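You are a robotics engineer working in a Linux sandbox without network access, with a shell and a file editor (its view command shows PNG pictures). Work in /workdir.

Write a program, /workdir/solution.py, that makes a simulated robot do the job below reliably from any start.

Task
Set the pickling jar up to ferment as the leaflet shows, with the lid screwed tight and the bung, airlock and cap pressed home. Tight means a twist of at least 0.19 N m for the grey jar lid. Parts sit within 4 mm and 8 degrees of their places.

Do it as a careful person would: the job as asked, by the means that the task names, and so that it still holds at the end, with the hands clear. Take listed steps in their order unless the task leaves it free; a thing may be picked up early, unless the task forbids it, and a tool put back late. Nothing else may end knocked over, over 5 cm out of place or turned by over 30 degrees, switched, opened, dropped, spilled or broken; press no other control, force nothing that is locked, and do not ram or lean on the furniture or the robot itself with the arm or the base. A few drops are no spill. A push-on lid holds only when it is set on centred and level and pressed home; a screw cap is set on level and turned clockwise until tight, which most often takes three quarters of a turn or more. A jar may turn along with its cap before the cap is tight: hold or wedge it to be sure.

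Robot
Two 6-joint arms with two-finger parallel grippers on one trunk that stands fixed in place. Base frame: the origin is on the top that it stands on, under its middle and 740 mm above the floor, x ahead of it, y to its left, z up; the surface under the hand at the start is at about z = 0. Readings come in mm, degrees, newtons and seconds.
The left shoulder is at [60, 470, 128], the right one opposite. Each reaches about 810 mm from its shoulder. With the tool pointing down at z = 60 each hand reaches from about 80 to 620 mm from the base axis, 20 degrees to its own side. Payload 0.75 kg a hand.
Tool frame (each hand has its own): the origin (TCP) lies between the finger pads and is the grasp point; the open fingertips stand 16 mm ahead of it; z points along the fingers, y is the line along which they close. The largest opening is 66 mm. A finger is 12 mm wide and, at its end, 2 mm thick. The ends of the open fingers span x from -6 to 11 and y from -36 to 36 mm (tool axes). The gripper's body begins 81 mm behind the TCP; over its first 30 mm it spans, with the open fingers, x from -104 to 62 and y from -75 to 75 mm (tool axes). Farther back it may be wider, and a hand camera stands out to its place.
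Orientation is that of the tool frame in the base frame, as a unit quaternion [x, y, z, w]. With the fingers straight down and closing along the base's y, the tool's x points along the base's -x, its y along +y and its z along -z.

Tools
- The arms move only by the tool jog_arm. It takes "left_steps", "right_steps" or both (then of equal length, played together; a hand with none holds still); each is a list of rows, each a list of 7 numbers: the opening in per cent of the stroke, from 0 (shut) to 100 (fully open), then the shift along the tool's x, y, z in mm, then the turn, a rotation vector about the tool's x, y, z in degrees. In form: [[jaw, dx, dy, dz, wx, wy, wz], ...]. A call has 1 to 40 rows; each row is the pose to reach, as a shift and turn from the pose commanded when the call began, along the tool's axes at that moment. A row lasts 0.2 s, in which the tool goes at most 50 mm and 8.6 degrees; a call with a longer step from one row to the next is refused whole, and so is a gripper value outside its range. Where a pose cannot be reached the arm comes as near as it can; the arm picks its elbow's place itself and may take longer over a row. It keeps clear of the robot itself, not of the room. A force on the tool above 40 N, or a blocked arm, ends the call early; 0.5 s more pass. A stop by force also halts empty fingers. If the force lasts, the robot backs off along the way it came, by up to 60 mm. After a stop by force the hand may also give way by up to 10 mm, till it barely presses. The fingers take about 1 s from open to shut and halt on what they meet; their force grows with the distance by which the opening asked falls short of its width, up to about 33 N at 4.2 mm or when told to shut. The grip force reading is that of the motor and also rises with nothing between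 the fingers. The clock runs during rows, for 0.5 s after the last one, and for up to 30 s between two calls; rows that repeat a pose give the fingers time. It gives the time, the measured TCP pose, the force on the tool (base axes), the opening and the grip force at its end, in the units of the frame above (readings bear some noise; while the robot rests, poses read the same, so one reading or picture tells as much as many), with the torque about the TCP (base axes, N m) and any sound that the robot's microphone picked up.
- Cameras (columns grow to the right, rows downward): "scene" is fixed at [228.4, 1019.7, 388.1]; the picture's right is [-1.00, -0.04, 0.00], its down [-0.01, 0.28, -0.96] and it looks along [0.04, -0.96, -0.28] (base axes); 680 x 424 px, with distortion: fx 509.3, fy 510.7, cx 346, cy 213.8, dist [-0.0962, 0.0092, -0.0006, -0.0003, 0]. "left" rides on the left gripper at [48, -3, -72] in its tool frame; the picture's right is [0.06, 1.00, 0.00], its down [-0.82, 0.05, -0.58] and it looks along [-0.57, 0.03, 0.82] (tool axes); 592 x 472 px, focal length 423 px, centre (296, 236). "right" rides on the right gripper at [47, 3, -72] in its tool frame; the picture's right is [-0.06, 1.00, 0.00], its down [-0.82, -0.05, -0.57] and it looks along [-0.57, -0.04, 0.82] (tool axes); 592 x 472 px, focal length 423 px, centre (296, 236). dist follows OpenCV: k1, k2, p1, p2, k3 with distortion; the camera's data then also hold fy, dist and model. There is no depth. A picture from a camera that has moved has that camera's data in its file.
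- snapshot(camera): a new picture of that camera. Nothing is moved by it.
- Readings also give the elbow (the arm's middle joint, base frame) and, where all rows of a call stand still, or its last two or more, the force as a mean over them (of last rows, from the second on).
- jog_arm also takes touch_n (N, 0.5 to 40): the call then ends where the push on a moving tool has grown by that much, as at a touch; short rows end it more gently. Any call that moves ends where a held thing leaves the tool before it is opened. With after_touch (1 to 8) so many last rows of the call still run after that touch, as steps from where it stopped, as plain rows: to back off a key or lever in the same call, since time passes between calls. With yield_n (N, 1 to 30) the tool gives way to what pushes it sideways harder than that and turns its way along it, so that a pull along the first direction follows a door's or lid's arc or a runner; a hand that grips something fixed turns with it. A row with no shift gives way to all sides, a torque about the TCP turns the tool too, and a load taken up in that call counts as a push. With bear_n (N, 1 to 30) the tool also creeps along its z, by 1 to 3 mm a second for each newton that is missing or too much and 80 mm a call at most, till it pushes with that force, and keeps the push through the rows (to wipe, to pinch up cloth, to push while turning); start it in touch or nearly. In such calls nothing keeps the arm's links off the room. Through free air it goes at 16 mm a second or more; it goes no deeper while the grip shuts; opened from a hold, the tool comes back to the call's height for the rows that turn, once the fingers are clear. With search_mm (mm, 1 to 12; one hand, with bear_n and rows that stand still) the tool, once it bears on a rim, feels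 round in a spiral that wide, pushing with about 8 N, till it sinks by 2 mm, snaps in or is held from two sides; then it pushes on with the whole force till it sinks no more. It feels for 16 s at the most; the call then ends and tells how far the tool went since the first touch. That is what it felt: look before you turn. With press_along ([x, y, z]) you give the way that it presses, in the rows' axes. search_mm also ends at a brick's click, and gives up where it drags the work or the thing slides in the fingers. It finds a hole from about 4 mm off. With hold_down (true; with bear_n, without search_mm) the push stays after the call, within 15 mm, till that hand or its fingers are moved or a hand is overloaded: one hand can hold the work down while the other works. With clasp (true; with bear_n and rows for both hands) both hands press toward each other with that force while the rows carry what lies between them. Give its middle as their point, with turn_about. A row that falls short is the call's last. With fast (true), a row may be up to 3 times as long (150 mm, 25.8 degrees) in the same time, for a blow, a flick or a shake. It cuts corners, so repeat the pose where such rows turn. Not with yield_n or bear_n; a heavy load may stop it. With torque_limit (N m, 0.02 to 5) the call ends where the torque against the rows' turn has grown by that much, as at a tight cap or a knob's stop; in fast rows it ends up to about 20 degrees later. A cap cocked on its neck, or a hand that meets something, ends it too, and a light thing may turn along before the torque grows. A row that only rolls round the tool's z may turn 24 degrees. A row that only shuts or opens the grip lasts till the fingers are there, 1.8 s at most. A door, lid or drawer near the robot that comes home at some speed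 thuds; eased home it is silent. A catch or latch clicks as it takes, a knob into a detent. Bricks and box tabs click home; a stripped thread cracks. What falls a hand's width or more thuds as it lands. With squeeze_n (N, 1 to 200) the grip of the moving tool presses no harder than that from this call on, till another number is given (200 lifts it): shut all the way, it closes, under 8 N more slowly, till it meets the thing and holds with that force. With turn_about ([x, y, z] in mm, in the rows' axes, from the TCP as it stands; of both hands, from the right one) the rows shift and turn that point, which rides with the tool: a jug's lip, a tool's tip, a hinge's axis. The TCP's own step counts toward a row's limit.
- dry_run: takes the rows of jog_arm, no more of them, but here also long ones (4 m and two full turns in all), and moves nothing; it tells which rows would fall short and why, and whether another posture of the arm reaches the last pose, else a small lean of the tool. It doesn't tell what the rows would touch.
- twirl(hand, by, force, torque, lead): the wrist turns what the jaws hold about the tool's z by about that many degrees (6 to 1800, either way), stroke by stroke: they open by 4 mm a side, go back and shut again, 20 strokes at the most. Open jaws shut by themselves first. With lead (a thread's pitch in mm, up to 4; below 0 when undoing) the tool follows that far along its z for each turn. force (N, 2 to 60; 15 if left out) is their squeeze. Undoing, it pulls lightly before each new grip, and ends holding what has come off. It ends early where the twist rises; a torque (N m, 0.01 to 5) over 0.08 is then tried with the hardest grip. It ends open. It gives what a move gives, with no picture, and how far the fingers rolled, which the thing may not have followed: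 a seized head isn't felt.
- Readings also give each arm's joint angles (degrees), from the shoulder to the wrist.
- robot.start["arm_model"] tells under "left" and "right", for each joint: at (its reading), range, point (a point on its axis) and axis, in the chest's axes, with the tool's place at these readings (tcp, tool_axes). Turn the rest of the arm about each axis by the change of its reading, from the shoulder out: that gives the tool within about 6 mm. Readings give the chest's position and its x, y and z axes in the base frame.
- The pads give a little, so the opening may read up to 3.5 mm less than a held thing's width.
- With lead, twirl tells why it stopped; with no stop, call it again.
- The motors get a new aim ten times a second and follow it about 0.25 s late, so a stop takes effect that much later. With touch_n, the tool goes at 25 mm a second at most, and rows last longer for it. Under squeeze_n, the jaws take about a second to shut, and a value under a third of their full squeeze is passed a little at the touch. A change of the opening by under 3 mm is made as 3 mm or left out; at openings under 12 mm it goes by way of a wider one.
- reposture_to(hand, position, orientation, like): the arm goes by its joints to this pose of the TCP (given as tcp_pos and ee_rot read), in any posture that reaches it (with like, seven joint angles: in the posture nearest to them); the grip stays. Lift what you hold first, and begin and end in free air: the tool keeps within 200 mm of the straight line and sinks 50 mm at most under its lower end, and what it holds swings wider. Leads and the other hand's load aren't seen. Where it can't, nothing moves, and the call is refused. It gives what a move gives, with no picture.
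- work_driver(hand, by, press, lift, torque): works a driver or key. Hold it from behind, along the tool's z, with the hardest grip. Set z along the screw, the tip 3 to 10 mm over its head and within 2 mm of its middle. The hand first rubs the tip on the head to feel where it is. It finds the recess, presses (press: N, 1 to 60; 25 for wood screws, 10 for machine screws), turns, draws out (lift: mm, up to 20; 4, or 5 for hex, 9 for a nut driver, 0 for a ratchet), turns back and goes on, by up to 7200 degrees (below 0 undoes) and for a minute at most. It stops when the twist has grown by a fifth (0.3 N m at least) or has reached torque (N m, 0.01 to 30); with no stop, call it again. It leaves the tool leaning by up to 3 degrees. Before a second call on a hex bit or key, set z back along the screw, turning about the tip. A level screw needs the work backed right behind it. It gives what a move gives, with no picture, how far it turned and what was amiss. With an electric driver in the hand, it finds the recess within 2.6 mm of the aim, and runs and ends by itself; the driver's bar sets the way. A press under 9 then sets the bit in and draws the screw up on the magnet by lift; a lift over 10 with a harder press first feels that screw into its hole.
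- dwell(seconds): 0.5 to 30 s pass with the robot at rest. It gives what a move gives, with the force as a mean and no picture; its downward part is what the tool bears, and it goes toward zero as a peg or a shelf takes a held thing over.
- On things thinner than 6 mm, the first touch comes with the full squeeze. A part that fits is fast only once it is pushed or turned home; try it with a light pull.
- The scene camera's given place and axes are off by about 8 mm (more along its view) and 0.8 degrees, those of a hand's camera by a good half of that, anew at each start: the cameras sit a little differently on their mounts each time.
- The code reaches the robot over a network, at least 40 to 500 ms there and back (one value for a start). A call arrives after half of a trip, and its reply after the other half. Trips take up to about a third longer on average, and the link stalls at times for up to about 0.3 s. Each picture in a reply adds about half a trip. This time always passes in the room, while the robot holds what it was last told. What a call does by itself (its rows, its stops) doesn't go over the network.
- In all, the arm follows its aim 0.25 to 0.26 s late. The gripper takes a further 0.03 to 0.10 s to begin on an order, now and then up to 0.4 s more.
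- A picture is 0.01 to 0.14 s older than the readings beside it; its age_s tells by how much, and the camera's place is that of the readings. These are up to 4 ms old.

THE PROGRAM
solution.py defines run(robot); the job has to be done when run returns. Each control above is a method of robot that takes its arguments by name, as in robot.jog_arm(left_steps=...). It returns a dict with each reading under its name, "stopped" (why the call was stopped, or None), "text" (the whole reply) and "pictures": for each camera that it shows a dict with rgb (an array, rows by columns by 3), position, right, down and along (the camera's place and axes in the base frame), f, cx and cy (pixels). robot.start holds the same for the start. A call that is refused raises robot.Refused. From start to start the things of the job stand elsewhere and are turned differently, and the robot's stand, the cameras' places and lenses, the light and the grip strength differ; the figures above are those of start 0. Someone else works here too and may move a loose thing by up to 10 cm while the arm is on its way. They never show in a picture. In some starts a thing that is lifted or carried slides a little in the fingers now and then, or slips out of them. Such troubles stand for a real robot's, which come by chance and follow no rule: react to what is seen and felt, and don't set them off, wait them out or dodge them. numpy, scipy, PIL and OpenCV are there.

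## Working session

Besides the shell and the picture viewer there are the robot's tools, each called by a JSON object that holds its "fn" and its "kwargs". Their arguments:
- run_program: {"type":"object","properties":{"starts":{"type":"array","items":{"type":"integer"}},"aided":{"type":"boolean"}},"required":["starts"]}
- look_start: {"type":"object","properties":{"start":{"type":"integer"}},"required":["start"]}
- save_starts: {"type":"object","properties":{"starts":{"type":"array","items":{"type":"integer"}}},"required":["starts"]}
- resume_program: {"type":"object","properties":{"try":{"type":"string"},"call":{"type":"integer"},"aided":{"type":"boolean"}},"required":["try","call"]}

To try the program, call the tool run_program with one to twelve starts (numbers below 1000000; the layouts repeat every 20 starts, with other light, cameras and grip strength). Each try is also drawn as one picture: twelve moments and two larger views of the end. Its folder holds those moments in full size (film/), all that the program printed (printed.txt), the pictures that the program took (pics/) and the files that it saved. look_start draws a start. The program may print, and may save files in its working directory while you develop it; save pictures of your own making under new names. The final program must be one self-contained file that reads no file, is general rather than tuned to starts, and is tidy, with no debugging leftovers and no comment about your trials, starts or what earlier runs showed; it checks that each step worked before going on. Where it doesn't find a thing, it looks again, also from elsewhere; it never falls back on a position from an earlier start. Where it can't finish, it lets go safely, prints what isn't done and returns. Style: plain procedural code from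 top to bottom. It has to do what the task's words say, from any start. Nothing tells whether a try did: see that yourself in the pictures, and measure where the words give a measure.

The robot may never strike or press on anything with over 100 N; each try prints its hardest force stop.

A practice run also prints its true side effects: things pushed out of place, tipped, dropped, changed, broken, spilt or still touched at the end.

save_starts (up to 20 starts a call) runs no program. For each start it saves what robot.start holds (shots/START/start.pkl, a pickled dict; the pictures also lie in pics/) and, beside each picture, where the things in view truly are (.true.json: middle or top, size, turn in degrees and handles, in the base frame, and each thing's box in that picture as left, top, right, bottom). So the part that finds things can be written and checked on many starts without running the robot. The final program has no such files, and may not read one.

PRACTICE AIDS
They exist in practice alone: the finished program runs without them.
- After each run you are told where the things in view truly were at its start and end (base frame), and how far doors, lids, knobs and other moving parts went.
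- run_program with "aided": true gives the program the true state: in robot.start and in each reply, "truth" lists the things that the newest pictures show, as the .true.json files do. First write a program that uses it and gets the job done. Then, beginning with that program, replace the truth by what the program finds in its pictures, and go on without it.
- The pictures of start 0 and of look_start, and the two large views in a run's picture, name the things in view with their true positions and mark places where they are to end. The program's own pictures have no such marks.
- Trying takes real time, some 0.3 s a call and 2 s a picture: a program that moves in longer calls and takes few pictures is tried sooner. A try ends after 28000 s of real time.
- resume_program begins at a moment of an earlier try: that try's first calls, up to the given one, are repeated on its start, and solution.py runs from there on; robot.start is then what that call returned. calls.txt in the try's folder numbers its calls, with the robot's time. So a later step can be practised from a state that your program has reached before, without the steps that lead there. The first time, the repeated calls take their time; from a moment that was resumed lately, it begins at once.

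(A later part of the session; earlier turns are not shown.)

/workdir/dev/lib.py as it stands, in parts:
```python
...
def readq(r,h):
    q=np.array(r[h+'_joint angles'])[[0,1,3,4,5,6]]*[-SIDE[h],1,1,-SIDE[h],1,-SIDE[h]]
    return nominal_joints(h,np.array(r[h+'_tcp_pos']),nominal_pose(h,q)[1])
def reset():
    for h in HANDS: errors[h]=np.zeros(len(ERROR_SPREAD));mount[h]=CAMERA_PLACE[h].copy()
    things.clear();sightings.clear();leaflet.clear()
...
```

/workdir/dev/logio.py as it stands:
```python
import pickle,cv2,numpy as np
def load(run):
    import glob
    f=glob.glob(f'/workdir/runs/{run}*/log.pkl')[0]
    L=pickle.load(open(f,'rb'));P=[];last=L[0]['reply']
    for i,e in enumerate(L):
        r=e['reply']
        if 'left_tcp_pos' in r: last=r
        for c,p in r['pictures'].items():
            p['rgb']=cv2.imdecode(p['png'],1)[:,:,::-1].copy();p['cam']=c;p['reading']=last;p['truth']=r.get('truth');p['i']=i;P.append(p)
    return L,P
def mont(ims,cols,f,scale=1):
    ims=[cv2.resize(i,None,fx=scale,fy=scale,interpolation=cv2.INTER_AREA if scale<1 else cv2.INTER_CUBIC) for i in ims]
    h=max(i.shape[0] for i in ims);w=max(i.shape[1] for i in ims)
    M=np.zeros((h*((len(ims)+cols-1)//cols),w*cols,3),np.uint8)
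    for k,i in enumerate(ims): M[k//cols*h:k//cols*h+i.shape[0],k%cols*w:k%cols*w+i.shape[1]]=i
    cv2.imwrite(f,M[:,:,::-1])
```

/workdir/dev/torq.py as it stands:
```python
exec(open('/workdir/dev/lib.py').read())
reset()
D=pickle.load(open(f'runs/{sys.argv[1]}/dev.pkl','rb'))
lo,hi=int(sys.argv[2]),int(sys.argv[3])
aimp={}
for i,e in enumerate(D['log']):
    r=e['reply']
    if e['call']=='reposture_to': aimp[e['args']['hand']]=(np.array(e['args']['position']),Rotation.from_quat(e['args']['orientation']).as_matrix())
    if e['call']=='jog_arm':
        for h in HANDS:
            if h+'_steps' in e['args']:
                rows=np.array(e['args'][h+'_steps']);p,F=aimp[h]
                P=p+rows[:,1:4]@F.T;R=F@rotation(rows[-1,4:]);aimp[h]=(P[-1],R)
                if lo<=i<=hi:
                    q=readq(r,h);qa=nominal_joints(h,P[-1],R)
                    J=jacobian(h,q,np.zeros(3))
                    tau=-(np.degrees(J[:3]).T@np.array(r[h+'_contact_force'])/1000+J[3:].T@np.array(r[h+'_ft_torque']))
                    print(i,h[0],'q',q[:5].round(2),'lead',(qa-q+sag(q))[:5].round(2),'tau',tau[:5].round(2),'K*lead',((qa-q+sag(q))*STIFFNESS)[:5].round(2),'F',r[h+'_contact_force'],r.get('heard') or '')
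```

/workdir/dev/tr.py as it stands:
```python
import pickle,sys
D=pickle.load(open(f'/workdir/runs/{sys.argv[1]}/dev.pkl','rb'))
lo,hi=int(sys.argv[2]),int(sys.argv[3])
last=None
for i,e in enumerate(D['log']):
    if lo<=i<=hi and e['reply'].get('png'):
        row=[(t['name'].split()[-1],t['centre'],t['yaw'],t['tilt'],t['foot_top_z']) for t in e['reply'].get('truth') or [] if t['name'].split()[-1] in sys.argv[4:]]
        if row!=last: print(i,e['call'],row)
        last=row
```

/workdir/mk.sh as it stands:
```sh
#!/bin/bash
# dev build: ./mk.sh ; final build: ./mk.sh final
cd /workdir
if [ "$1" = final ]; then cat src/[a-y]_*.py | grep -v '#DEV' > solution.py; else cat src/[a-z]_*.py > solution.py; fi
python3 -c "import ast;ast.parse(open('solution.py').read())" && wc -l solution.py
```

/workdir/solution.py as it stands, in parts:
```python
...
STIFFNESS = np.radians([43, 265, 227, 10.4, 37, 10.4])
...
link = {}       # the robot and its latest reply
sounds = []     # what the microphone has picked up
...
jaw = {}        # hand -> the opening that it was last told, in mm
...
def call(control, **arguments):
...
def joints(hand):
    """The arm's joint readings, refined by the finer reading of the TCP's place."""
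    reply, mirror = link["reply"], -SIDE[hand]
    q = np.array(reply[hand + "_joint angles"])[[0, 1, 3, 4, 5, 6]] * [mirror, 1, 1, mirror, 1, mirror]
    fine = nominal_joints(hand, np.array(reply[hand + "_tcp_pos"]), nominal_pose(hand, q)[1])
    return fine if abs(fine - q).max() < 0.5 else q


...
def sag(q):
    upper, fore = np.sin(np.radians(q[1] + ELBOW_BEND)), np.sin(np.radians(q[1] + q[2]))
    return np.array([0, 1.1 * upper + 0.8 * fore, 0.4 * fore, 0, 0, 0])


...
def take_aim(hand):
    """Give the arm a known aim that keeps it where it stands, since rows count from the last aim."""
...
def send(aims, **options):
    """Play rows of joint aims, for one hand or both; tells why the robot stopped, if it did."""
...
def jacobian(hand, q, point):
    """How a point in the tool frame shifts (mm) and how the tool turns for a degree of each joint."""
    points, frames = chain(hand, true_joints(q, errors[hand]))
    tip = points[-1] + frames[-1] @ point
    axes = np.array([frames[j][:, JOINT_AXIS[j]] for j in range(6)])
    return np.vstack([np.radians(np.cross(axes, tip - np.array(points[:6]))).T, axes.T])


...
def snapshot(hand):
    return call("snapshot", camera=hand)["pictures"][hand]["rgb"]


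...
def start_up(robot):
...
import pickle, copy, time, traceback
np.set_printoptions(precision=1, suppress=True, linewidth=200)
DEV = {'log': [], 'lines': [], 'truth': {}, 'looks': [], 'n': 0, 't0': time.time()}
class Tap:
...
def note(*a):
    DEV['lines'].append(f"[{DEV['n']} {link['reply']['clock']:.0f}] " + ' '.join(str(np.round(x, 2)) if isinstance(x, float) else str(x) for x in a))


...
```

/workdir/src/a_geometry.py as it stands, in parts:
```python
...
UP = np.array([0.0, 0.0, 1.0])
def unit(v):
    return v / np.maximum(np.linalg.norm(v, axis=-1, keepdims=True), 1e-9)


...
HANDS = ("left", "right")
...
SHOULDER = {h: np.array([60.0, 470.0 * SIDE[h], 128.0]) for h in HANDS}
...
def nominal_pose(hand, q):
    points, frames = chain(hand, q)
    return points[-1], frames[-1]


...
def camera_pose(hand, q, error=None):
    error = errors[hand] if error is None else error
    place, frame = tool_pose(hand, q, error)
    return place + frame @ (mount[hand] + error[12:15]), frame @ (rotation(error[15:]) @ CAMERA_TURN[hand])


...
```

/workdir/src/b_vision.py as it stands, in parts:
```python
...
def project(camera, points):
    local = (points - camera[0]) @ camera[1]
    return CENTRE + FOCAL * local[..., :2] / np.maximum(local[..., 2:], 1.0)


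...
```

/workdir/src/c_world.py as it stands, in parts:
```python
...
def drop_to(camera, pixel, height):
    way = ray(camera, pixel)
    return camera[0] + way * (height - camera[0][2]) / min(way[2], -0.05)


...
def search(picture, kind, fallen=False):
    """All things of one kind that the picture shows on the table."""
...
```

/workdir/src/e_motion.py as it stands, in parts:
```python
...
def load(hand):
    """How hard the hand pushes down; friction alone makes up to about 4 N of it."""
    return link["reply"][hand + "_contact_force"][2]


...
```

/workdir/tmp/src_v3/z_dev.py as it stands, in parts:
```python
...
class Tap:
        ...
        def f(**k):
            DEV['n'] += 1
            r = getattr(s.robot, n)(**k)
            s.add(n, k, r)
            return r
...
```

```bash
cd /workdir; cat > dev/presses.py <<'E'
exec(open('/workdir/dev/lib.py').read())
import re
reset()
for run in sorted(glob.glob(f'runs/{sys.argv[1]}_start*')):
    if not os.path.exists(run+'/dev.pkl'): continue
    L=open(run+'/notes.txt').read().split('\n')
    if not any(' press ' in l for l in L): continue
    D=pickle.load(open(run+'/dev.pkl','rb'))
    print(run)
    out=None
    for l in L:
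        m=re.match(r'\[(\d+) \d+\] press (\w+) (\S+) (\S+)',l)
        if m:
            if out: print(out)
            h=m[2];out=f' {h[0]} t{float(m[4]):.0f}';p0=None;continue
        m=re.match(r'\[(\d+) \d+\] +(lower|bear) ',l)
        if m and out and (m[2]=='bear' or re.search('lower (0|-\d) ',l)):
            r=D['log'][int(m[1])]['reply'];q=readq(r,h);P,F=nominal_pose(h,q);tip=P+16*F[:,2]
            rad=unit((P-SHOULDER[h])*[1,1,0]);tan=np.cross(UP,rad)
            if p0 is None: p0=tip
            d=tip-p0;f=np.array(r[h+'_contact_force'])
            if m[2]=='bear' or f[2]>7: out+=f" |{m[2][0]} {d@rad:.0f},{d@tan:.0f},{d[2]:.1f} F{f@rad:.0f},{f[2]:.0f}"+(' STOP' if 'stopped' in l else '')
        if out and 'snap' in l and '>>' in l: out+=' SNAP'
        if out and 'TROUBLE' in l: out+=' FAIL'+l.split()[4][:4]
    print(out)
E
python3 dev/presses.py 015; python3 dev/presses.py 013;  python3 dev/presses.py 014; python3 dev/presses.py 017 | cut -c1-200
```

```text
runs/015_start60
 r t0 |l 0,0,-0.5 F2,18 SNAP |b -1,0,-1.8 F8,28
 r t0 |l 1,0,-1.3 F6,15 |b -1,0,-2.0 F6,25 SNAP |b -2,0,-2.5 F7,29
 r t0 |l 0,0,0.0 F2,7 |b -0,0,-0.3 F6,19 SNAP |b -1,0,-1.5 F8,28
runs/015_start61
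 r t5 |b -4,-2,-3.0 F-4,4 |b -4,-2,-3.1 F-2,8 |b -4,-2,-3.5 F4,14 |b -4,-2,-3.7 F7,20 SNAP |b -3,-2,-4.4 F3,20
 l t10 |l -1,0,-2.4 F13,7 |b -6,1,-2.7 F-1,13 |b -5,2,-3.2 F7,26 |b -6,2,-3.2 F4,35 |b -5,2,-2.3 F4,3 STOP FAILairl
 r t15 FAILairl
 l t15 FAILairl
 r t15 |b -5,5,-1.3 F-9,-5 |b -2,4,-1.5 F7,13 SNAP |b -4,5,-2.6 F4,24
 r t15 |l -0,-1,-1.2 F1,13 SNAP |b -7,1,-2.1 F-1,13
runs/015_start65
 r t0 |l 0,0,-0.8 F3,17 SNAP |b -0,-0,-1.9 F11,28
 r t0 |l 1,1,-2.1 F2,14 SNAP |b -1,-0,-3.0 F8,28
 r t0 |l -1,0,-1.6 F2,16 |b -1,0,-1.7 F8,23 SNAP |b -1,-0,-2.7 F11,38
runs/015_start67
 r t0 |l -1,-0,-0.8 F-4,8 |b -2,-1,-1.0 F-2,10 |b -2,-1,-1.0 F6,17 |b -2,-1,-1.2 F9,23 SNAP |b -1,-1,-2.0 F7,29
 r t5 |l 0,0,0.0 F5,11 |b -4,-1,-0.7 F9,24 SNAP |b -5,-1,-0.7 F-4,-4 STOP
 r t5 |b -3,-0,-1.2 F-7,-2 |b -3,-0,-1.2 F-7,-3 |b -3,-0,-1.2 F-6,-2 |b -3,-0,-1.2 F-4,2 |b -3,-0,-1.4 F3,11 SNAP |b -3,-1,-2.8 F8,21
runs/015_start74
 l t0 |l 0,0,-0.4 F2,18 SNAP |b -1,0,-1.3 F11,25
 l t0 |l 0,-1,-1.2 F5,18 |b -3,-0,-1.4 F0,20 SNAP |b -1,0,-2.3 F8,29
 l t0 |l -1,0,-1.9 F8,8 |b -1,0,-2.1 F0,11 |b -1,0,-2.2 F6,18 SNAP |b -1,0,-2.8 F6,21
runs/013_start42
 l t10 |l 0,0,0.0 F8,9 SNAP |b -1,-0,-1.9 F18,32 FAILis
 l t15 |l 0,0,0.0 F13,8 SNAP |b -2,2,-1.6 F6,28 FAILfloa FAILfloa FAILfloa FAILfloa FAILfloa FAILfloa FAILfloa FAILfloa FAILjar FAILfloa
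runs/013_start47
 r t0 |b -2,-0,-0.4 F1,18 SNAP |b -2,-0,-1.5 F8,34 FAILairl FAILairl
 r t5 |b -1,-0,-4.6 F-3,12 |b -1,-0,-4.5 F-1,7 STOP FAILairl
 r t5 FAILairl FAILhand FAILairl FAILhand FAILhand FAILhand FAILairl
runs/013_start54
 l t0 |l 0,0,-0.2 F4,14 SNAP |b -0,0,-0.8 F9,36
 l t0 |l -2,0,0.3 F9,8 SNAP |b -1,0,-1.2 F5,26
 l t5 |l -0,-0,-0.1 F8,8 SNAP |b -1,0,-1.2 F9,25
runs/017_start106
 r t30 |b -3,1,-0.1 F-2,7 |b -5,1,-0.2 F4,14 |b -8,1,0.4 F15,25 |b -14,1,-0.9 F11,36 |b -15,1,-0.1 F-1,-1 STOP FAILbung
 r t30 |b -7,-7,-1.6 F-10,-1 |b -13,-10,-4.7 F11,22 |b -22,-21,-26.0 F4,0 STOP FAILbung FAILbung
runs/017_start62
 l t10 |l 0,0,-2.5 F2,9 |b -1,1,-3.0 F7,12 |b -2,1,-3.5 F6,18 |b -2,1,-3.6 F11,25 |b -1,0,-2.3 F7,5 STOP FAILbung
 l t10 |l 0,0,-2.2 F1,16 |b -2,-1,-2.6 F-3,8 |b -1,-1,-2.6 F18,25 |b -1,-1,-1.4 F6,3 STOP FAILbung
 r t10 |b -4,-1,-0.3 F-1,1 |b -4,-1,-0.6 F16,19 |b -5,-1,0.6 F-1,-0 STOP FAILbung
 l t-10 |l 1,-1,-2.6 F3,13 |b 0,0,-2.7 F8,14 SNAP |b -1,-0,-3.6 F15,24
 l t15 |l 1,1,-2.3 F4,13 |b -2,1,-2.3 F7,8 |b -4,0,-3.0 F12,15 |b -6,-0,-2.8 F15,22 |b -7,-0,-2.9 F17,30 |b -10,-0,-3.5 F-3,-2 STOP FAILairl
 r t15 |b -5,2,-1.7 F-2,-1 |b -9,2,-4.6 F-1,13 SNAP |b -8,2,-4.1 F2,-1 STOP
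 l t15 |b -3,-0,-0.4 F-1,2 |b -7,-1,-1.4 F-3,3 SNAP |b -7,-0,-2.3 F9,19
runs/017_start63
 l t0 |l 0,-1,-2.9 F2,10 |b 0,-1,-2.9 F6,12 |b -0,-0,-3.1 F4,17 |b -0,-1,-3.2 F9,25 SNAP |b -0,-1,-4.2 F19,36
 l t10 |b -1,1,-2.6 F7,7 |b -4,3,-3.6 F8,15 |b -6,3,-3.8 F4,18 |b -7,3,-3.8 F11,30 |b -7,2,-3.0 F-6,-4 STOP FAILairl
 r t5 |l 0,0,-3.9 F4,10 |b -1,0,-3.9 F9,8 |b -5,-0,-4.5 F10,19 |b -5,-1,-4.6 F10,32 |b -6,-1,-4.4 F-0,0 STOP FAILairl
 l t-10 |b -2,-1,-0.2 F10,8 |b -6,-4,-0.1 F12,20 |b -6,-4,-0.0 F16,37 |b -8,-4,1.0 F-6,-4 STOP FAILairl
 r t5 |b -2,-2,-4.9 F8,6 |b -4,-6,-5.6 F0,12 |b -4,-5,-5.7 F12,34 |b -3,-4,-5.0 F2,2 STOP FAILairl
 r t5 |l -1,-1,-1.9 F11,7 |b -2,-0,-2.1 F4,6 |b -5,1,-3.2 F8,19 SNAP |b -5,0,-3.2 F13,32
 r t5 |b -3,0,-1.4 F0,1 |b -4,0,-1.6 F2,5 |b -5,0,-2.7 F3,13 |b -5,0,-2.8 F16,30 |b -5,0,-1.5 F-4,-4 STOP FAILcap
 r t5 |l 0,-1,-0.9 F9,8 |b -0,-1,-1.0 F10,11 |b -2,-1,-1.8 F16,23 SNAP |b -3,-2,-1.6 F0,-1 STOP
runs/017_start66
 r t30 |l 1,-0,-0.2 F-1,10 |b -5,1,-0.6 F-2,3 |b -8,1,-1.1 F8,11 |b -12,2,-1.4 F4,24 |b -15,2,-2.3 F11,33 |b -16,2,-2.7 F8,3 STOP FAILbung
 r t-30 |l 1,2,-1.8 F2,8 |b -2,3,-1.7 F8,7 |b -8,4,-2.0 F18,20 |b -13,5,-1.4 F4,1 STOP FAILbung
 r t35 |l 1,0,-0.3 F1,14 |b -3,-1,-0.5 F5,12 |b -10,-4,-0.5 F7,30 |b -15,-8,-3.4 F-3,-2 STOP FAILbung
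 r t-30 |b -3,-0,-2.4 F15,8 |b -10,-1,-2.9 F16,20 |b -12,-2,-2.2 F11,4 STOP FAILbung
 r t35 |l 0,-0,-0.3 F7,15 |b -6,2,-0.5 F5,6 |b -15,11,-3.2 F10,23 |b -26,37,-42.9 F11,24 |b -25,38,-42.3 F10,7 STOP FAILbung
 r t40 |l -0,-0,-0.3 F2,12 |b -3,0,-0.9 F6,9 |b -9,1,-1.0 F15,28 |b -15,1,-1.2 F1,0 STOP FAILbung
 r t35 |l 1,1,-0.8 F1,8 |b -3,-1,-1.0 F5,11 |b -8,-2,-1.9 F14,30 |b -13,-7,-2.8 F8,5 STOP FAILbung FAILbung
runs/017_start68
 l t0 |l 0,0,0.0 F2,7 |b -0,-0,-0.1 F7,16 |b -1,-0,-0.1 F9,21 SNAP |b -1,-0,-1.3 F12,27
 l t0 |l 1,2,-3.3 F3,14 |b 1,2,-3.3 F4,13 |b -1,3,-3.9 F3,17 SNAP |b -0,2,-4.8 F11,31
 l t0 |l 0,-0,-2.5 F2,7 |b -0,-0,-2.7 F2,10 SNAP |b -1,-1,-3.9 F7,21
runs/017_start70
 r t0 |l 0,0,-1.9 F-0,10 |b 0,0,-1.9 F2,15 |b -0,0,-2.2 F6,26 SNAP |b -1,-0,-3.0 F10,35
 r t0 |l -1,-0,-2.0 F1,9 |b -1,-0,-2.2 F3,14 SNAP |b -2,0,-3.0 F4,21
 r t0 |l 1,-3,-2.3 F5,8 |b 0,-3,-2.5 F2,10 |b 0,-3,-2.7 F2,22 SNAP |b -0,-3,-3.7 F7,33
runs/017_start71
 r t0 |l 0,-0,-1.5 F4,18 |b -3,0,-1.4 F-3,2 |b -3,0,-1.6 F3,15 |b -3,1,-1.8 F5,22 SNAP |b -3,1,-2.8 F11,35
 r t0 |l 0,-2,-1.6 F2,14 |b -1,-1,-1.6 F3,11 |b -3,-1,-2.1 F3,15 SNAP |b -2,-1,-2.7 F8,27 FAILfloa
 r t0 |l -0,-0,-2.0 F-3,13 |b -1,0,-1.9 F-0,7 |b -1,0,-2.1 F5,20 SNAP |b -2,-0,-3.4 F8,26
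runs/017_start75
 l t5 |b -2,2,-0.2 F-8,1 |b -3,2,-0.8 F5,14 SNAP |b -2,1,-1.3 F3,16
 l t10 |l 0,-1,-5.3 F2,13 |b -2,-0,-5.0 F-0,4 |b -4,0,-5.4 F2,12 |b -6,1,-5.9 F4,19 |b -6,1,-5.9 F14,32 |b -7,0,-4.5 F5,3 STOP FAILairl
 l t10 |b -2,-2,-2.1 F4,7 |b -6,-4,-3.1 F11,19 |b -7,-4,-3.3 F17,34 |b -8,-4,-1.5 F1,0 STOP FAILairl
 l t-10 |b -2,4,2.2 F-5,-3 |b -6,10,-1.1 F7,18 SNAP |b -7,10,-2.0 F16,35
 l t10 |l 2,-1,-0.8 F1,13 |b -1,-1,-0.6 F2,2 |b -3,-1,-0.9 F0,5 |b -3,-1,-1.7 F14,20 SNAP |b -3,-1,-2.1 F11,22
runs/017_start79
 l t0 |l 1,-0,-0.2 F1,12 |b -1,-0,0.1 F-2,3 |b -1,-0,-0.0 F-0,9 |b -1,-1,-0.4 F9,25 SNAP |b -0,-1,-1.0 F13,33
 l t5 FAILairl FAILairl
runs/017_start86
 r t30 |l 1,-0,-0.0 F-1,9 |b -2,0,-0.4 F4,8 |b -5,1,-0.4 F16,20 |b -9,1,-0.2 F16,30 |b -13,1,-1.9 F-3,-2 STOP FAILbung
 r t30 |l 1,-0,-0.3 F6,10 |b -4,-2,-0.3 F-0,5 |b -13,-8,-2.4 F11,23 |b -18,-13,-4.7 F1,-1 STOP FAILbung
 r t-30 |b -4,4,-1.4 F2,5 |b -8,5,-1.1 F16,20 |b -10,5,0.1 F10,3 STOP FAILbung
 r t-30 |b -3,-2,-2.6 F-0,5 |b -6,-3,-2.7 F13,22 SNAP |b -9,-3,-2.1 F3,1 STOP
 r t35 |b -5,-0,-4.9 F4,5 |b -9,1,-5.3 F15,18 |b -11,1,-5.1 F16,25 |b -12,1,-0.8 F8,1 STOP FAILairl
 r t-35 |b -4,4,-1.8 F11,11 |b -10,5,-1.1 F15,24 |b -18,8,3.0 F-9,-5 STOP FAILairl
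 r t40 |b -5,-6,-5.8 F2,8 |b -11,-11,-5.9 F10,27 |b -15,-12,-3.7 F6,1 STOP FAILairl
 r t-35 |b -5,-5,-6.3 F10,9 |b -13,-7,-7.0 F15,22 |b -16,-9,-2.3 F8,5 STOP FAILairl
 r t40 |b -4,6,-6.9 F3,8 |b -10,11,-6.7 F9,25 |b -12,10,-1.8 F-5,-5 STOP FAILairl
 r t35 |b -5,0,-1.4 F11,9 |b -12,1,-1.4 F18,23 |b -14,1,1.9 F-1,-3 STOP FAILairl
 r t50 |l -0,1,-1.4 F7,13 |b -6,-2,-3.2 F3,10 |b -12,-4,-3.7 F19,32 |b -15,-4,1.3 F-1,1 STOP FAILairl
 r t-45 |b -6,-8,-4.9 F9,12 |b -13,-16,-5.8 F10,30 |b -15,-16,0.7 F1,0 STOP FAILairl
 r t-35 |b -4,2,-2.4 F12,11 |b -11,4,-1.4 F12,24 |b -15,5,1.1 F9,4 STOP FAILairl
 r t50 |l 0,0,0.0 F2,9 |b -7,2,-2.4 F-4,10 |b -12,3,-2.4 F18,33 |b -14,5,1.6 F1,-0 STOP FAILairl
 r t-35 |b -4,-2,-0.8 F12,11 |b -12,-5,-0.1 F7,21 |b -15,-8,2.0 F2,1 STOP FAILairl
 r t-50 |l 2,-0,-2.6 F-0,7 |b -5,2,-4.4 F-3,10 |b -11,4,-4.5 F17,31 |b -12,3,-1.2 F-3,-1 STOP FAILairl/workdir/dev/presses.py:17: SyntaxWarning: invalid escape sequence '\d'
  if m and out and (m[2]=='bear' or re.search('lower (0|-\d) ',l)):
/workdir/dev/presses.py:17: SyntaxWarning: invalid escape sequence '\d'
  if m and out and (m[2]=='bear' or re.search('lower (0|-\d) ',l)):
/workdir/dev/presses.py:17: SyntaxWarning: invalid escape sequence '\d'
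  if m and out and (m[2]=='bear' or re.search('lower (0|-\d) ',l)):
/workdir/dev/presses.py:17: SyntaxWarning: invalid escape sequence '\d'
  if m and out and (m[2]=='bear' or re.search('lower (0|-\d) ',l)):
```

```bash
cd /workdir; cat > /tmp/e.py <<'E'
exec(open('/workdir/dev/lib.py').read())
A=[]
for run in sorted(glob.glob('runs/01[3-7]_start*')):
    if not os.path.exists(run+'/dev.pkl'): continue
    D=pickle.load(open(run+'/dev.pkl','rb'))
    for h in HANDS: A.append(D['errors'][h])
A=np.array(A);print(len(A));print(A.mean(0));print(A.std(0))
E
python3 /tmp/e.py; python3 dev/torq.py 017_start86 0 0; grep -nE "press|bear|lower|TROUBLE" runs/017_start86/notes.txt | awk '/press/{p=1} p' | head -12 | cut -c1-150
```

```text
56
[ 0.04 -0.01 -0.04  0.27  0.45  0.41  0.01  0.13 -0.2   0.    0.   -1.04  0.2   0.07  0.85  0.01  0.02  0.  ]
[0.7  0.32 0.33 2.22 1.83 1.98 0.12 0.33 0.18 2.28 0.95 1.35 0.58 0.43 0.63 0.27 0.31 0.06]
244:[411 636] press right 30.0 30.0
247:[420 647]     lower 0 miss [-0.4 -0.4  1.4] F 5.1 None
248:[421 650]     lower -2 miss [0.7 0.2 3.3] F 9.3 None
249:[422 651]     bear 1.33 [3.3, 1.6, 8.5] [-2.5 -1.6  1. ] None 
250:[423 652]     bear 0.98 [14.3, 8.1, 19.8] [-4.8 -2.7  0.9] None 
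251:[424 653]     bear 0.92 [13.9, 8.0, 29.5] [-8.2 -4.7  1.1] None 
253:[426 655]     bear 1.09 [-2.5, -1.3, -2.2] [-11.2  -6.6  -0.6] stopped in row 2 (right hand): the force on the tool passed its limit at 40 N (the 
254:[429 661] TROUBLE the bung has not snapped in
261:[437 676] press right 60.0 30.0
264:[445 687]     lower 0 miss [-0.7  1.7  2.1] F 5.0 None
265:[446 689]     lower -2 miss [0.  1.5 3.7] F 10.1 None
266:[447 691]     bear 1.73 [-1.3, 2.1, 4.6] [-3.1 -2.   2. ] None 
```

```bash
cd /workdir; python3 dev/torq.py 017_start86 418 427; python3 - <<'E'
import pickle
D=pickle.load(open('/workdir/runs/017_start86/dev.pkl','rb'))
for i in range(418,428):
    r=D['log'][i]['reply']
    print(i,{k[6:]:v for k,v in r.items() if k.startswith('right') and k[6:] in('contact_force','ft_torque','mean force','joint angles')})
E
python3 dev/tr.py 017_start86 405 440 jar bung lid
```

```text
418 r q [31.39 34.41 49.91 -0.39 68.38] lead [-0.18 -0.97  0.39 -0.01 -0.57] tau [-0.34 -0.2   0.82 -0.09  0.94] K*lead [-0.14 -4.5   1.55 -0.   -0.37] F [3.9, 3.0, 0.1] 
419 r q [31.38 34.37 49.93 -0.39 68.39] lead [-0.18 -0.94  0.37 -0.01 -0.73] tau [0.16 0.18 1.85 0.03 1.68] K*lead [-0.14 -4.34  1.47 -0.   -0.47] F [8.1, 4.6, 1.5] 
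420 r q [31.38 34.13 51.46 -0.49 66.92] lead [-0.2  -0.87  0.32  0.08 -0.29] tau [0.5  2.13 3.8  0.13 2.57] K*lead [-0.15 -4.    1.26  0.01 -0.19] F [11.5, 6.0, 5.1] 
421 r q [31.32 34.05 51.76 -0.31 66.18] lead [-0.14  1.49  0.47  0.08 -0.07] tau [0.23 5.74 3.52 0.1  0.72] K*lead [-0.11  6.89  1.84  0.01 -0.04] F [-0.6, -0.8, 9.3] 
422 r q [31.35 33.91 51.74 -0.32 67.35] lead [0.02 1.51 0.53 0.13 0.84] tau [0.23 5.23 4.17 0.1  1.71] K*lead [0.02 6.97 2.11 0.02 0.54] F [3.3, 1.6, 8.5] 
423 r q [31.37 33.62 52.09 -0.28 67.79] lead [0.   2.86 1.08 0.3  1.61] tau [ 0.31 11.27 10.56  0.23  5.01] K*lead [ 0.   13.25  4.28  0.05  1.04] F [14.3, 8.1, 19.8] 
424 r q [31.35 33.32 52.27 -0.18 68.8 ] lead [0.02 4.23 1.73 0.4  1.88] tau [ 0.26 17.01 14.18  0.28  5.72] K*lead [ 0.01 19.58  6.84  0.07  1.21] F [13.9, 8.0, 29.5] 
425 r q [31.32 33.21 52.48 -0.01 69.7 ] lead [0.05 5.42 2.29 0.43 2.3 ] tau [ 0.28 -0.04 -0.71  0.09 -0.72] K*lead [ 0.04 25.09  9.07  0.08  1.48] F [-2.5, -2.1, -0.2] 
427 r q [31.31 33.21 52.42 -0.   69.77] lead [ 0.   -0.01  0.07 -0.   -0.06] tau [ 0.12 -0.76 -1.06  0.06 -0.59] K*lead [ 0.   -0.03  0.27 -0.   -0.04] F [-2.6, -1.8, -1.8] 
418 {'contact_force': [3.9, 3.0, 0.1], 'mean force': [3.7, 2.29, -0.68], 'ft_torque': [0.02, -0.06, 0.01], 'joint angles': [31.4, 34.4, 0.0, 49.9, -0.4, 68.4, 3.6]}
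419 {'contact_force': [8.1, 4.6, 1.5], 'ft_torque': [-0.04, 0.11, 0.01], 'joint angles': [31.4, 34.4, 0.0, 49.9, -0.4, 68.4, 3.6]}
420 {'contact_force': [11.5, 6.0, 5.1], 'ft_torque': [-0.07, 0.18, 0.01], 'joint angles': [31.4, 34.1, 0.0, 51.6, -0.5, 66.8, 3.5]}
421 {'contact_force': [-0.6, -0.8, 9.3], 'ft_torque': [-0.02, -0.02, 0.0], 'joint angles': [31.3, 34.0, 0.0, 51.9, -0.3, 66.1, 3.7]}
422 {'contact_force': [3.3, 1.6, 8.5], 'ft_torque': [0.13, -0.26, -0.02], 'joint angles': [31.3, 33.9, 0.0, 51.8, -0.3, 67.3, 3.6]}
423 {'contact_force': [14.3, 8.1, 19.8], 'ft_torque': [0.06, -0.32, -0.01], 'joint angles': [31.4, 33.6, 0.0, 52.0, -0.3, 67.9, 3.6]}
424 {'contact_force': [13.9, 8.0, 29.5], 'ft_torque': [-0.01, -0.34, -0.03], 'joint angles': [31.4, 33.3, 0.0, 52.4, -0.2, 68.7, 3.7]}
425 {'contact_force': [-2.5, -2.1, -0.2], 'ft_torque': [-0.06, 0.1, 0.02], 'joint angles': [31.3, 33.2, 0.0, 52.5, 0.0, 69.7, 3.6]}
426 {'contact_force': [-2.5, -1.3, -2.2], 'ft_torque': [0.05, -0.11, 0.01], 'joint angles': [31.3, 33.2, 0.0, 52.5, 0.0, 69.7, 3.6]}
427 {'contact_force': [-2.6, -1.8, -1.8], 'ft_torque': [0.05, -0.12, -0.01], 'joint angles': [31.3, 33.2, 0.0, 52.5, 0.0, 69.7, 3.6]}
413 snapshot [('jar', [583.0, -145.0, 63.0], -151.0, 0, [0.0, 126.0]), ('lid', [583.0, -145.0, 135.0], -176.0, 0, [110.0, 160.0]), ('bung', [583.0, -145.0, 162.0], -86.0, 0, [150.0, 174.0])]
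431 snapshot [('jar', [583.0, -145.0, 63.0], -151.0, 0, [0.0, 126.0]), ('lid', [583.0, -145.0, 135.0], -176.0, 0, [110.0, 160.0]), ('bung', [583.0, -145.0, 162.0], -84.0, 0, [150.0, 174.0])]
```

```bash
cd /workdir; cat > dev/exp_press.py <<'E'


def run(robot):
    tap = Tap(robot)
    start_up(tap)
    try:
        hand = 'right'
        take_aim('left')
        jaw[hand] = 19
        take_aim(hand)
        q0 = joints(hand)
        tip = np.array([4.5, 0, 16])
        def shot(what):
            link['reply'] = call('dwell', seconds=0.6)
            snapshot(hand)
            note(what, joints(hand).round(2), link['reply'][hand + '_contact_force'], link['reply'][hand + '_ft_torque'], sounds[-3:])
        shot('start')
        for force, share in ((8, 0), (16, 0), (24, 0), (24, .25), (24, .5), (24, 1), (8, 0), (0, 0)):
            torque = jacobian(hand, q0, tip)[:3].T @ (-force * UP)
            lead = np.degrees(torque) / 1000 / STIFFNESS * [1, 1, 1, share, share, share]
            send({hand: [q0 - sag(q0) + lead] * 2})
            shot(f'F {force} share {share} lead {lead.round(2)}')
    except Exception:
        DEV['lines'].append(traceback.format_exc()[-900:])
    finally:
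        print('\n'.join(DEV['lines']))
        pickle.dump(dict(log=DEV['log']), open('dev.pkl', 'wb'))
E
./mk.sh; cat dev/exp_press.py >> solution.py; sed -i 's/np.set_printoptions(precision=1/np.set_printoptions(precision=2/' solution.py; sed -n 418,426p runs/017_start86/calls.txt | cut -c1-150
```

```text
1972 solution.py
418 644.5 s jog_arm
419 645.6 s jog_arm
420 647.2 s jog_arm
421 649.5 s jog_arm
422 650.6 s jog_arm
423 651.7 s jog_arm
424 652.8 s jog_arm
425 654.0 s jog_arm
426 655.0 s reposture_to
```

{"fn": "resume_program", "kwargs": {"try": "017_start86", "call": 421, "aided": true}}

```text
start 86: the program ran to its end; ended at 675 s after 28 calls; force stops 0; side effects: none; picture: runs/018_start86/film.png
truly, at the start (base frame, mm): pickling jar middle [584.0, -114.0, 63.0], turned -121.0 degrees; white press plate middle [218.0, 232.0, 18.0], turned -155.0 degrees; stoneware weight middle [493.0, 86.0, 8.0], turned 7.0 degrees; stoneware weight middle [450.0, 222.0, 8.0], turned -130.0 degrees; green batch collar middle [349.0, 125.0, 8.0], turned -56.0 degrees; blue float middle [329.0, -92.0, 17.0], turned 94.0 degrees; grey jar lid middle [154.0, -117.0, 25.0], turned -161.0 degrees; orange rubber bung middle [275.0, -167.0, 12.0], turned 49.0 degrees; clear airlock middle [244.0, 85.0, 18.0], turned -33.0 degrees; red airlock cap middle [375.0, -16.0, 8.0], turned 42.0 degrees; leaflet middle [611.0, 357.0, 133.0], turned -90.0 degrees
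truly, at the end (base frame, mm): pickling jar middle [583.0, -145.0, 63.0], turned -151.0 degrees; white press plate middle [584.0, -144.0, 106.0], turned 84.0 degrees; stoneware weight middle [586.0, -145.0, 115.0], turned -38.0 degrees; stoneware weight middle [584.0, -143.0, 100.0], turned 110.0 degrees; green batch collar middle [583.0, -145.0, 138.0], turned -85.0 degrees; blue float middle [329.0, -92.0, 17.0], turned 94.0 degrees; grey jar lid middle [583.0, -145.0, 135.0], turned -176.0 degrees; orange rubber bung middle [583.0, -145.0, 161.0], turned -86.0 degrees; clear airlock middle [244.0, 85.0, 18.0], turned -33.0 degrees; red airlock cap middle [375.0, -16.0, 8.0], turned 42.0 degrees; leaflet middle [611.0, 357.0, 133.0], turned -90.0 degrees
[4 653] start [31.28 34.01 51.73 -0.19 66.36  3.58] [3.2, 2.7, 0.7] [-0.07, 0.08, 0.0] ['', '', '']
[7 656] F 8 share 0 lead [ 0.    1.06  0.8   0.    0.   -0.  ] [31.28 33.92 51.97 -0.19 66.31  3.58] [5.3, 3.6, 9.2] [-0.09, 0.08, 0.03] ['', '', '']
[10 658] F 16 share 0 lead [ 0.    2.12  1.6   0.    0.   -0.  ] [31.34 33.88 52.13 -0.37 66.28  3.64] [6.8, 3.4, 17.1] [0.0, 0.11, 0.0] ['', '', '']
[11 658]    >> jog_arm snap None
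[13 661] F 24 share 0 lead [ 0.    3.18  2.4   0.    0.   -0.  ] [31.37 33.67 52.69 -0.38 65.64  3.66] [6.2, 4.1, 24.3] [-0.16, 0.04, -0.04] ['snap', '', '']
[16 664] F 24 share 0.25 lead [ 0.    3.18  2.4   0.01  0.9  -0.  ] [31.37 33.65 52.71 -0.39 65.64  3.57] [10.8, 7.2, 22.3] [0.07, -0.15, 0.01] ['', '', '']
[19 666] F 24 share 0.5 lead [ 0.    3.18  2.4   0.03  1.8  -0.01] [31.32 33.37 52.96 -0.26 66.06  3.52] [7.2, 4.9, 20.1] [0.19, -0.47, 0.06] ['', '', '']
[22 669] F 24 share 1 lead [ 0.    3.18  2.4   0.05  3.61 -0.02] [31.36 33.1  52.82 -0.38 67.57  3.66] [10.7, 6.9, 24.1] [0.29, -0.4, -0.03] ['', '', '']
[25 672] F 8 share 0 lead [ 0.    1.06  0.8   0.    0.   -0.  ] [31.33 33.67 52.34 -0.22 66.79  3.84] [-3.3, -1.2, 4.0] [-0.05, 0.14, -0.02] ['', '', '']
[28 675] F 0 share 0 lead [0. 0. 0. 0. 0. 0.] [31.36 33.75 52.02 -0.33 66.74  3.86] [-5.6, -3.3, -2.8] [-0.01, 0.07, -0.04] ['', '', '']
```

```bash
cd /workdir; cat > /tmp/e.py <<'E'
exec(open('/workdir/dev/lib.py').read())
reset()
D=pickle.load(open('runs/018_start86/dev.pkl','rb'))
ims=[];qs=[];last=None
for e in D['log']:
    if 'clock' in e['reply'] and e['call']!='snapshot': last=e['reply']
    if e['call']=='snapshot':
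        ims.append(cv2.imdecode(e['reply']['png']['right'],1));qs.append(readq(last,'right'))
g=[cv2.cvtColor(i,cv2.COLOR_BGR2GRAY) for i in ims]
c0=camera_pose('right',qs[0])
pts=np.array([[60,60],[530,60],[296,40],[60,250],[530,250],[296,150],[296,230],[296,290],[296,340]],np.float32)
for k in range(1,len(ims)):
    c=camera_pose('right',qs[k])
    out=[]
    for p,z in zip(pts,(0,0,0,0,0,0,130,172,172)):
        X=drop_to(c0,p,z);pred=project(c,X)-p
        x,y=p.astype(int);T=g[0][max(y-30,0):y+30,x-45:x+45]
        y0=max(y-60,0);R=cv2.matchTemplate(g[k][y0:y+60,max(x-60,0):x+60],T,cv2.TM_CCOEFF_NORMED)
        j,i=np.unravel_index(R.argmax(),R.shape)
        out.append(f"{pred[1]:.0f}/{y0+j-max(y-30,0)}({R.max():.1f})")
    print(k,(qs[k]-qs[0]).round(2),out)
cv2.imwrite('tmp/show.png',np.hstack([ims[0],ims[3],ims[6]]))
E
python3 /tmp/e.py
```

```text
1 [ 0.   -0.09  0.24 -0.   -0.05  0.  ] ['2/0(1.0)', '2/2(1.0)', '2/1(0.8)', '1/0(1.0)', '1/0(0.9)', '2/1(1.0)', '2/-1(1.0)', '2/-1(1.0)', '2/-1(1.0)']
2 [ 0.07 -0.12  0.4  -0.18 -0.08  0.06] ['3/0(1.0)', '4/4(1.0)', '4/9(0.6)', '2/0(1.0)', '3/0(0.9)', '3/2(0.9)', '4/-1(1.0)', '5/-1(1.0)', '4/0(1.0)']
3 [ 0.09 -0.34  0.96 -0.19 -0.72  0.09] ['2/0(1.0)', '2/2(1.0)', '2/9(0.6)', '0/0(1.0)', '1/0(0.9)', '2/2(1.0)', '3/0(1.0)', '4/0(1.0)', '3/0(1.0)']
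4 [ 0.09 -0.36  0.98 -0.2  -0.72 -0.01] ['1/0(1.0)', '3/2(1.0)', '2/9(0.6)', '0/0(1.0)', '2/0(0.9)', '2/2(1.0)', '3/0(1.0)', '4/0(1.0)', '3/0(1.0)']
5 [ 0.05 -0.64  1.24 -0.07 -0.3  -0.06] ['6/8(1.0)', '7/7(1.0)', '7/9(0.6)', '3/0(1.0)', '4/0(0.9)', '5/2(0.9)', '6/0(1.0)', '6/0(1.0)', '5/6(1.0)']
6 [ 0.08 -0.91  1.09 -0.19  1.21  0.08] ['17/16(1.0)', '18/18(1.0)', '19/10(0.6)', '10/0(1.0)', '12/0(0.9)', '13/3(0.9)', '13/-1(1.0)', '11/-1(1.0)', '10/-1(1.0)']
7 [ 0.06 -0.34  0.61 -0.03  0.42  0.26] ['11/8(1.0)', '9/9(1.0)', '10/18(0.6)', '7/0(1.0)', '6/0(0.9)', '8/8(0.9)', '8/0(1.0)', '9/0(1.0)', '7/0(1.0)']
8 [ 0.08 -0.26  0.29 -0.14  0.37  0.29] ['6/0(1.0)', '4/4(1.0)', '5/6(0.6)', '3/0(1.0)', '3/0(0.9)', '4/-2(0.9)', '3/0(1.0)', '3/0(1.0)', '3/0(1.0)']
```

View /workdir/tmp/show.png

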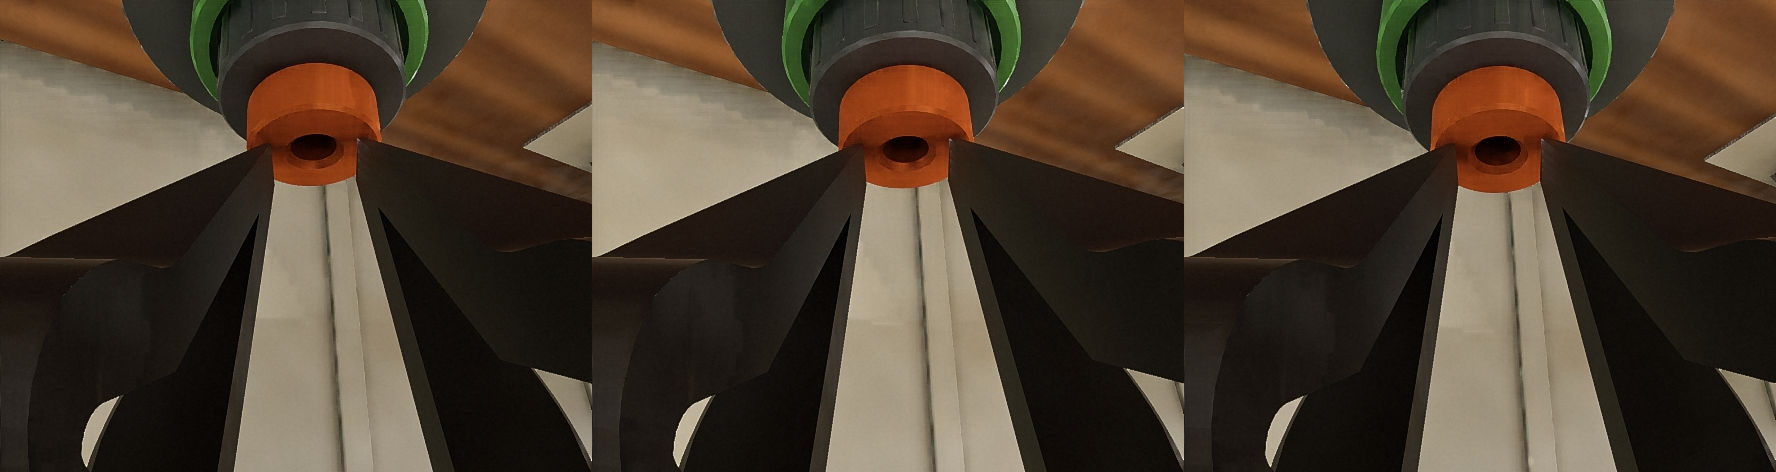

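```bash
cd /workdir; grep -vE "look [lr] *$" runs/017_start86/notes.txt | awk '/screw/{p=1} /plan collar/{p=0} p' | cut -c1-170 | awk 'NR<60 || /TROUBLE|screw|placed/'
```

```text
[157 285] screw right 35.0 76.0 -8.0
[159 288]    look r lid:0.74/0.5[ 0.8  0.9 -2.6]
[159 288]    seated lid 0.96 0.73697644 [ 0.7  1.8 -2.2]
[161 290]    look r lid:0.87/0.6[ 0.1  0.2 -0.6]
[165 295]     turn 8 twist 0.1 at [-0.  -1.4 10.9] [15.8, 8.3, 5.6] 
[166 296]     turn 16 twist 0.04 at [-0.3 -1.5 10.5] [15.3, 8.5, 8.6] 
[167 298]     turn 24 twist 0.08 at [-0.6 -4.7 10.6] [12.5, 6.9, 6.4] 
[168 299]     turn 32 twist 0.13 at [-0.3 -5.2 10.5] [11.9, 6.9, 7.1] 
[169 300]     turn 40 twist 0.06 at [-0.4 -5.  10.4] [14.0, 7.1, 8.2] 
[170 301]     turn 48 twist 0.05 at [-0.4 -4.9 10.5] [-3.1, -5.2, 4.5] 
[171 302]     turn 56 twist 0.08 at [-0.4 -4.6 10.5] [-5.6, -5.9, 3.4] 
[172 303]     turn 64 twist 0.09 at [-0.6 -4.6 10.4] [-3.8, -6.6, 5.5] 
[173 304]     turn 72 twist 0.12 at [-0.8 -4.6 10.2] [-6.0, -9.0, 6.3] 
[174 306]     turn 80 twist 0.13 at [-1.  -4.5 10.1] [-2.8, -6.9, 8.8] 
[175 307]     turn 84.0 twist 0.1 at [-1.5 -4.7 10.1] [-4.8, -9.0, 6.2] 
[180 315]    look r lid:0.30/0.6[-0.2  0.  -0.8]
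[182 316]    look r lid:0.24/0.6[-0.   0.3 -0.7]
[182 316] TROUBLE the lid is not between the fingers
[185 322]    look r jar:1.00/1.0[ 1.6 -3.7 -0.1] lid:0.95/1.0[ 1.1 -4.1 -0.7]
[185 322] found jar [ 590.6 -108.7   43. ] [0. 0. 1.]
[187 325]    look r jar:1.00/1.0[-1.8 -1.6  2.9] lid:0.81/1.0[-1.8 -1.7 -0.1]
[189 330]    look r jar:1.00/1.0[-1.8 -0.6  1.1] lid:0.88/1.0[-1.4 -1.  -1.4]
[191 334]    look r plate:0.53/0.2[-1.9 -6.   8.8] lid:0.72/1.0[-1.  -1.  -1.9]
[191 334]    seated lid 0.7 0.72131616 [ 0.7  2.4 -1.9]
[191 334] screw right 30.0 72.0 -4.0
[193 337]    look r lid:0.92/0.7[ 0.3  1.8 -1.1]
[193 337]    seated lid 0.88 0.91593164 [ 0.2  0.9 -0.7]
[195 339]    look r lid:0.80/0.6[0.3 0.9 0.1]
[199 344]     turn 92.0 twist 0.1 at [-0.2 -1.8 10.5] [16.0, 9.3, 5.8] 
[200 346]     turn 100.0 twist 0.05 at [-1.  -1.9 10.1] [12.4, 8.0, 5.5] 
[201 347]     turn 108.0 twist 0.11 at [-0.9 -2.6 10.2] [13.9, 7.4, 6.3] 
[202 348]     turn 116.0 twist 0.08 at [-0.7 -3.  10. ] [17.3, 9.2, 8.0] 
[203 349]     turn 124.0 twist 0.03 at [-1.  -2.8 10.1] [14.3, 8.5, 4.9] 
[204 350]     turn 132.0 twist 0.06 at [-1.1 -2.6 10. ] [-6.3, -5.5, 2.3] 
[205 351]     turn 140.0 twist 0.06 at [-1.3 -2.1 10.2] [-3.4, -4.2, 2.1] 
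[206 352]     turn 148.0 twist 0.06 at [-1.6 -2.  10. ] [-6.3, -8.3, 3.5] 
[207 354]     turn 156.0 twist 0.13 at [-1.8 -1.6  9.9] [-4.2, -6.1, 3.0] 
[208 355]     turn 160.0 twist 0.14 at [-2.1 -1.4  9.7] [-2.2, -5.7, 5.9] 
[213 363]    look r lid:0.88/0.6[ 0.3 -1.3 -1.8]
[218 370]     turn 168.0 twist 0.08 at [-0.1  0.2 15.2] [16.1, 9.3, 5.0] 
[219 371]     turn 176.0 twist 0.05 at [-0.5  0.3 14.7] [13.0, 6.9, 5.2] 
[220 372]     turn 184.0 twist 0.06 at [ 0.1 -3.1 14.7] [7.7, 4.7, 2.4] 
[221 374]     turn 192.0 twist 0.03 at [ 0.2 -3.5 14.6] [13.5, 6.6, 5.9] 
[222 375]     turn 200.0 twist 0.07 at [ 0.1 -3.1 14.8] [4.4, 1.3, 0.1] 
[223 376]     turn 208.0 twist 0.09 at [ 0.1 -3.  14.9] [-3.1, -4.2, 2.5] 
[224 377]     turn 216.0 twist 0.07 at [-0.6 -3.1 14.9] [-2.1, -4.3, 1.7] 
[225 378]     turn 224.0 twist 0.14 at [-0.4 -2.9 14.7] [-4.9, -7.0, 1.8] 
[226 379]     turn 232.0 twist 0.13 at [-0.8 -2.8 14.4] [-2.8, -7.4, 4.8] 
[227 380]     turn 236.0 twist 0.14 at [-1.2 -2.8 14. ] [-6.2, -8.5, 4.2] 
[232 388]    look r lid:0.80/0.6[ 0.5 -2.4 -1.5]
[235 392]     turn 244.0 twist 0.12 at [ 0.2 -0.  14.4] [15.2, 8.3, 5.9] 
[236 394]     turn 252.0 twist 0.05 at [-0.2  0.1 14.7] [15.9, 9.7, 8.4] 
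[237 395]     turn 260.0 twist 0.09 at [-0.  -1.7 14.6] [14.1, 7.0, 6.3] 
[238 396]     turn 268.0 twist 0.08 at [ 0.2 -1.8 14.5] [13.6, 7.8, 6.5] 
[239 397]     turn 276.0 twist 0.07 at [ 0.1 -1.8 14.4] [11.8, 6.2, 4.2] 
[240 398]     turn 284.0 twist 0.09 at [ 0.1 -1.7 14.4] [-2.8, -3.5, 2.2] 
[241 399]     turn 292.0 twist 0.1 at [ 0.  -1.6 14.5] [-2.1, -4.3, 3.5] 
[242 400]     turn 300.0 twist 0.12 at [-0.5 -1.8 14.5] [-2.0, -5.0, 3.2] 
[243 401]     turn 308.0 twist 0.14 at [-0.9 -1.5 14.2] [-2.6, -6.0, 3.9] 
[309 486] TROUBLE the lid is not between the fingers
[320 506] screw right 30.0 76.0 -12.0
[352 543] TROUBLE the lid is not seen in its place
[362 560] placed lid mine [ -0.6  -2.8 134.8] true [([0.0, 0.0, 135.0], 0, -176.0)] jar [584.0, -145.0, 63.0] -151.0
```

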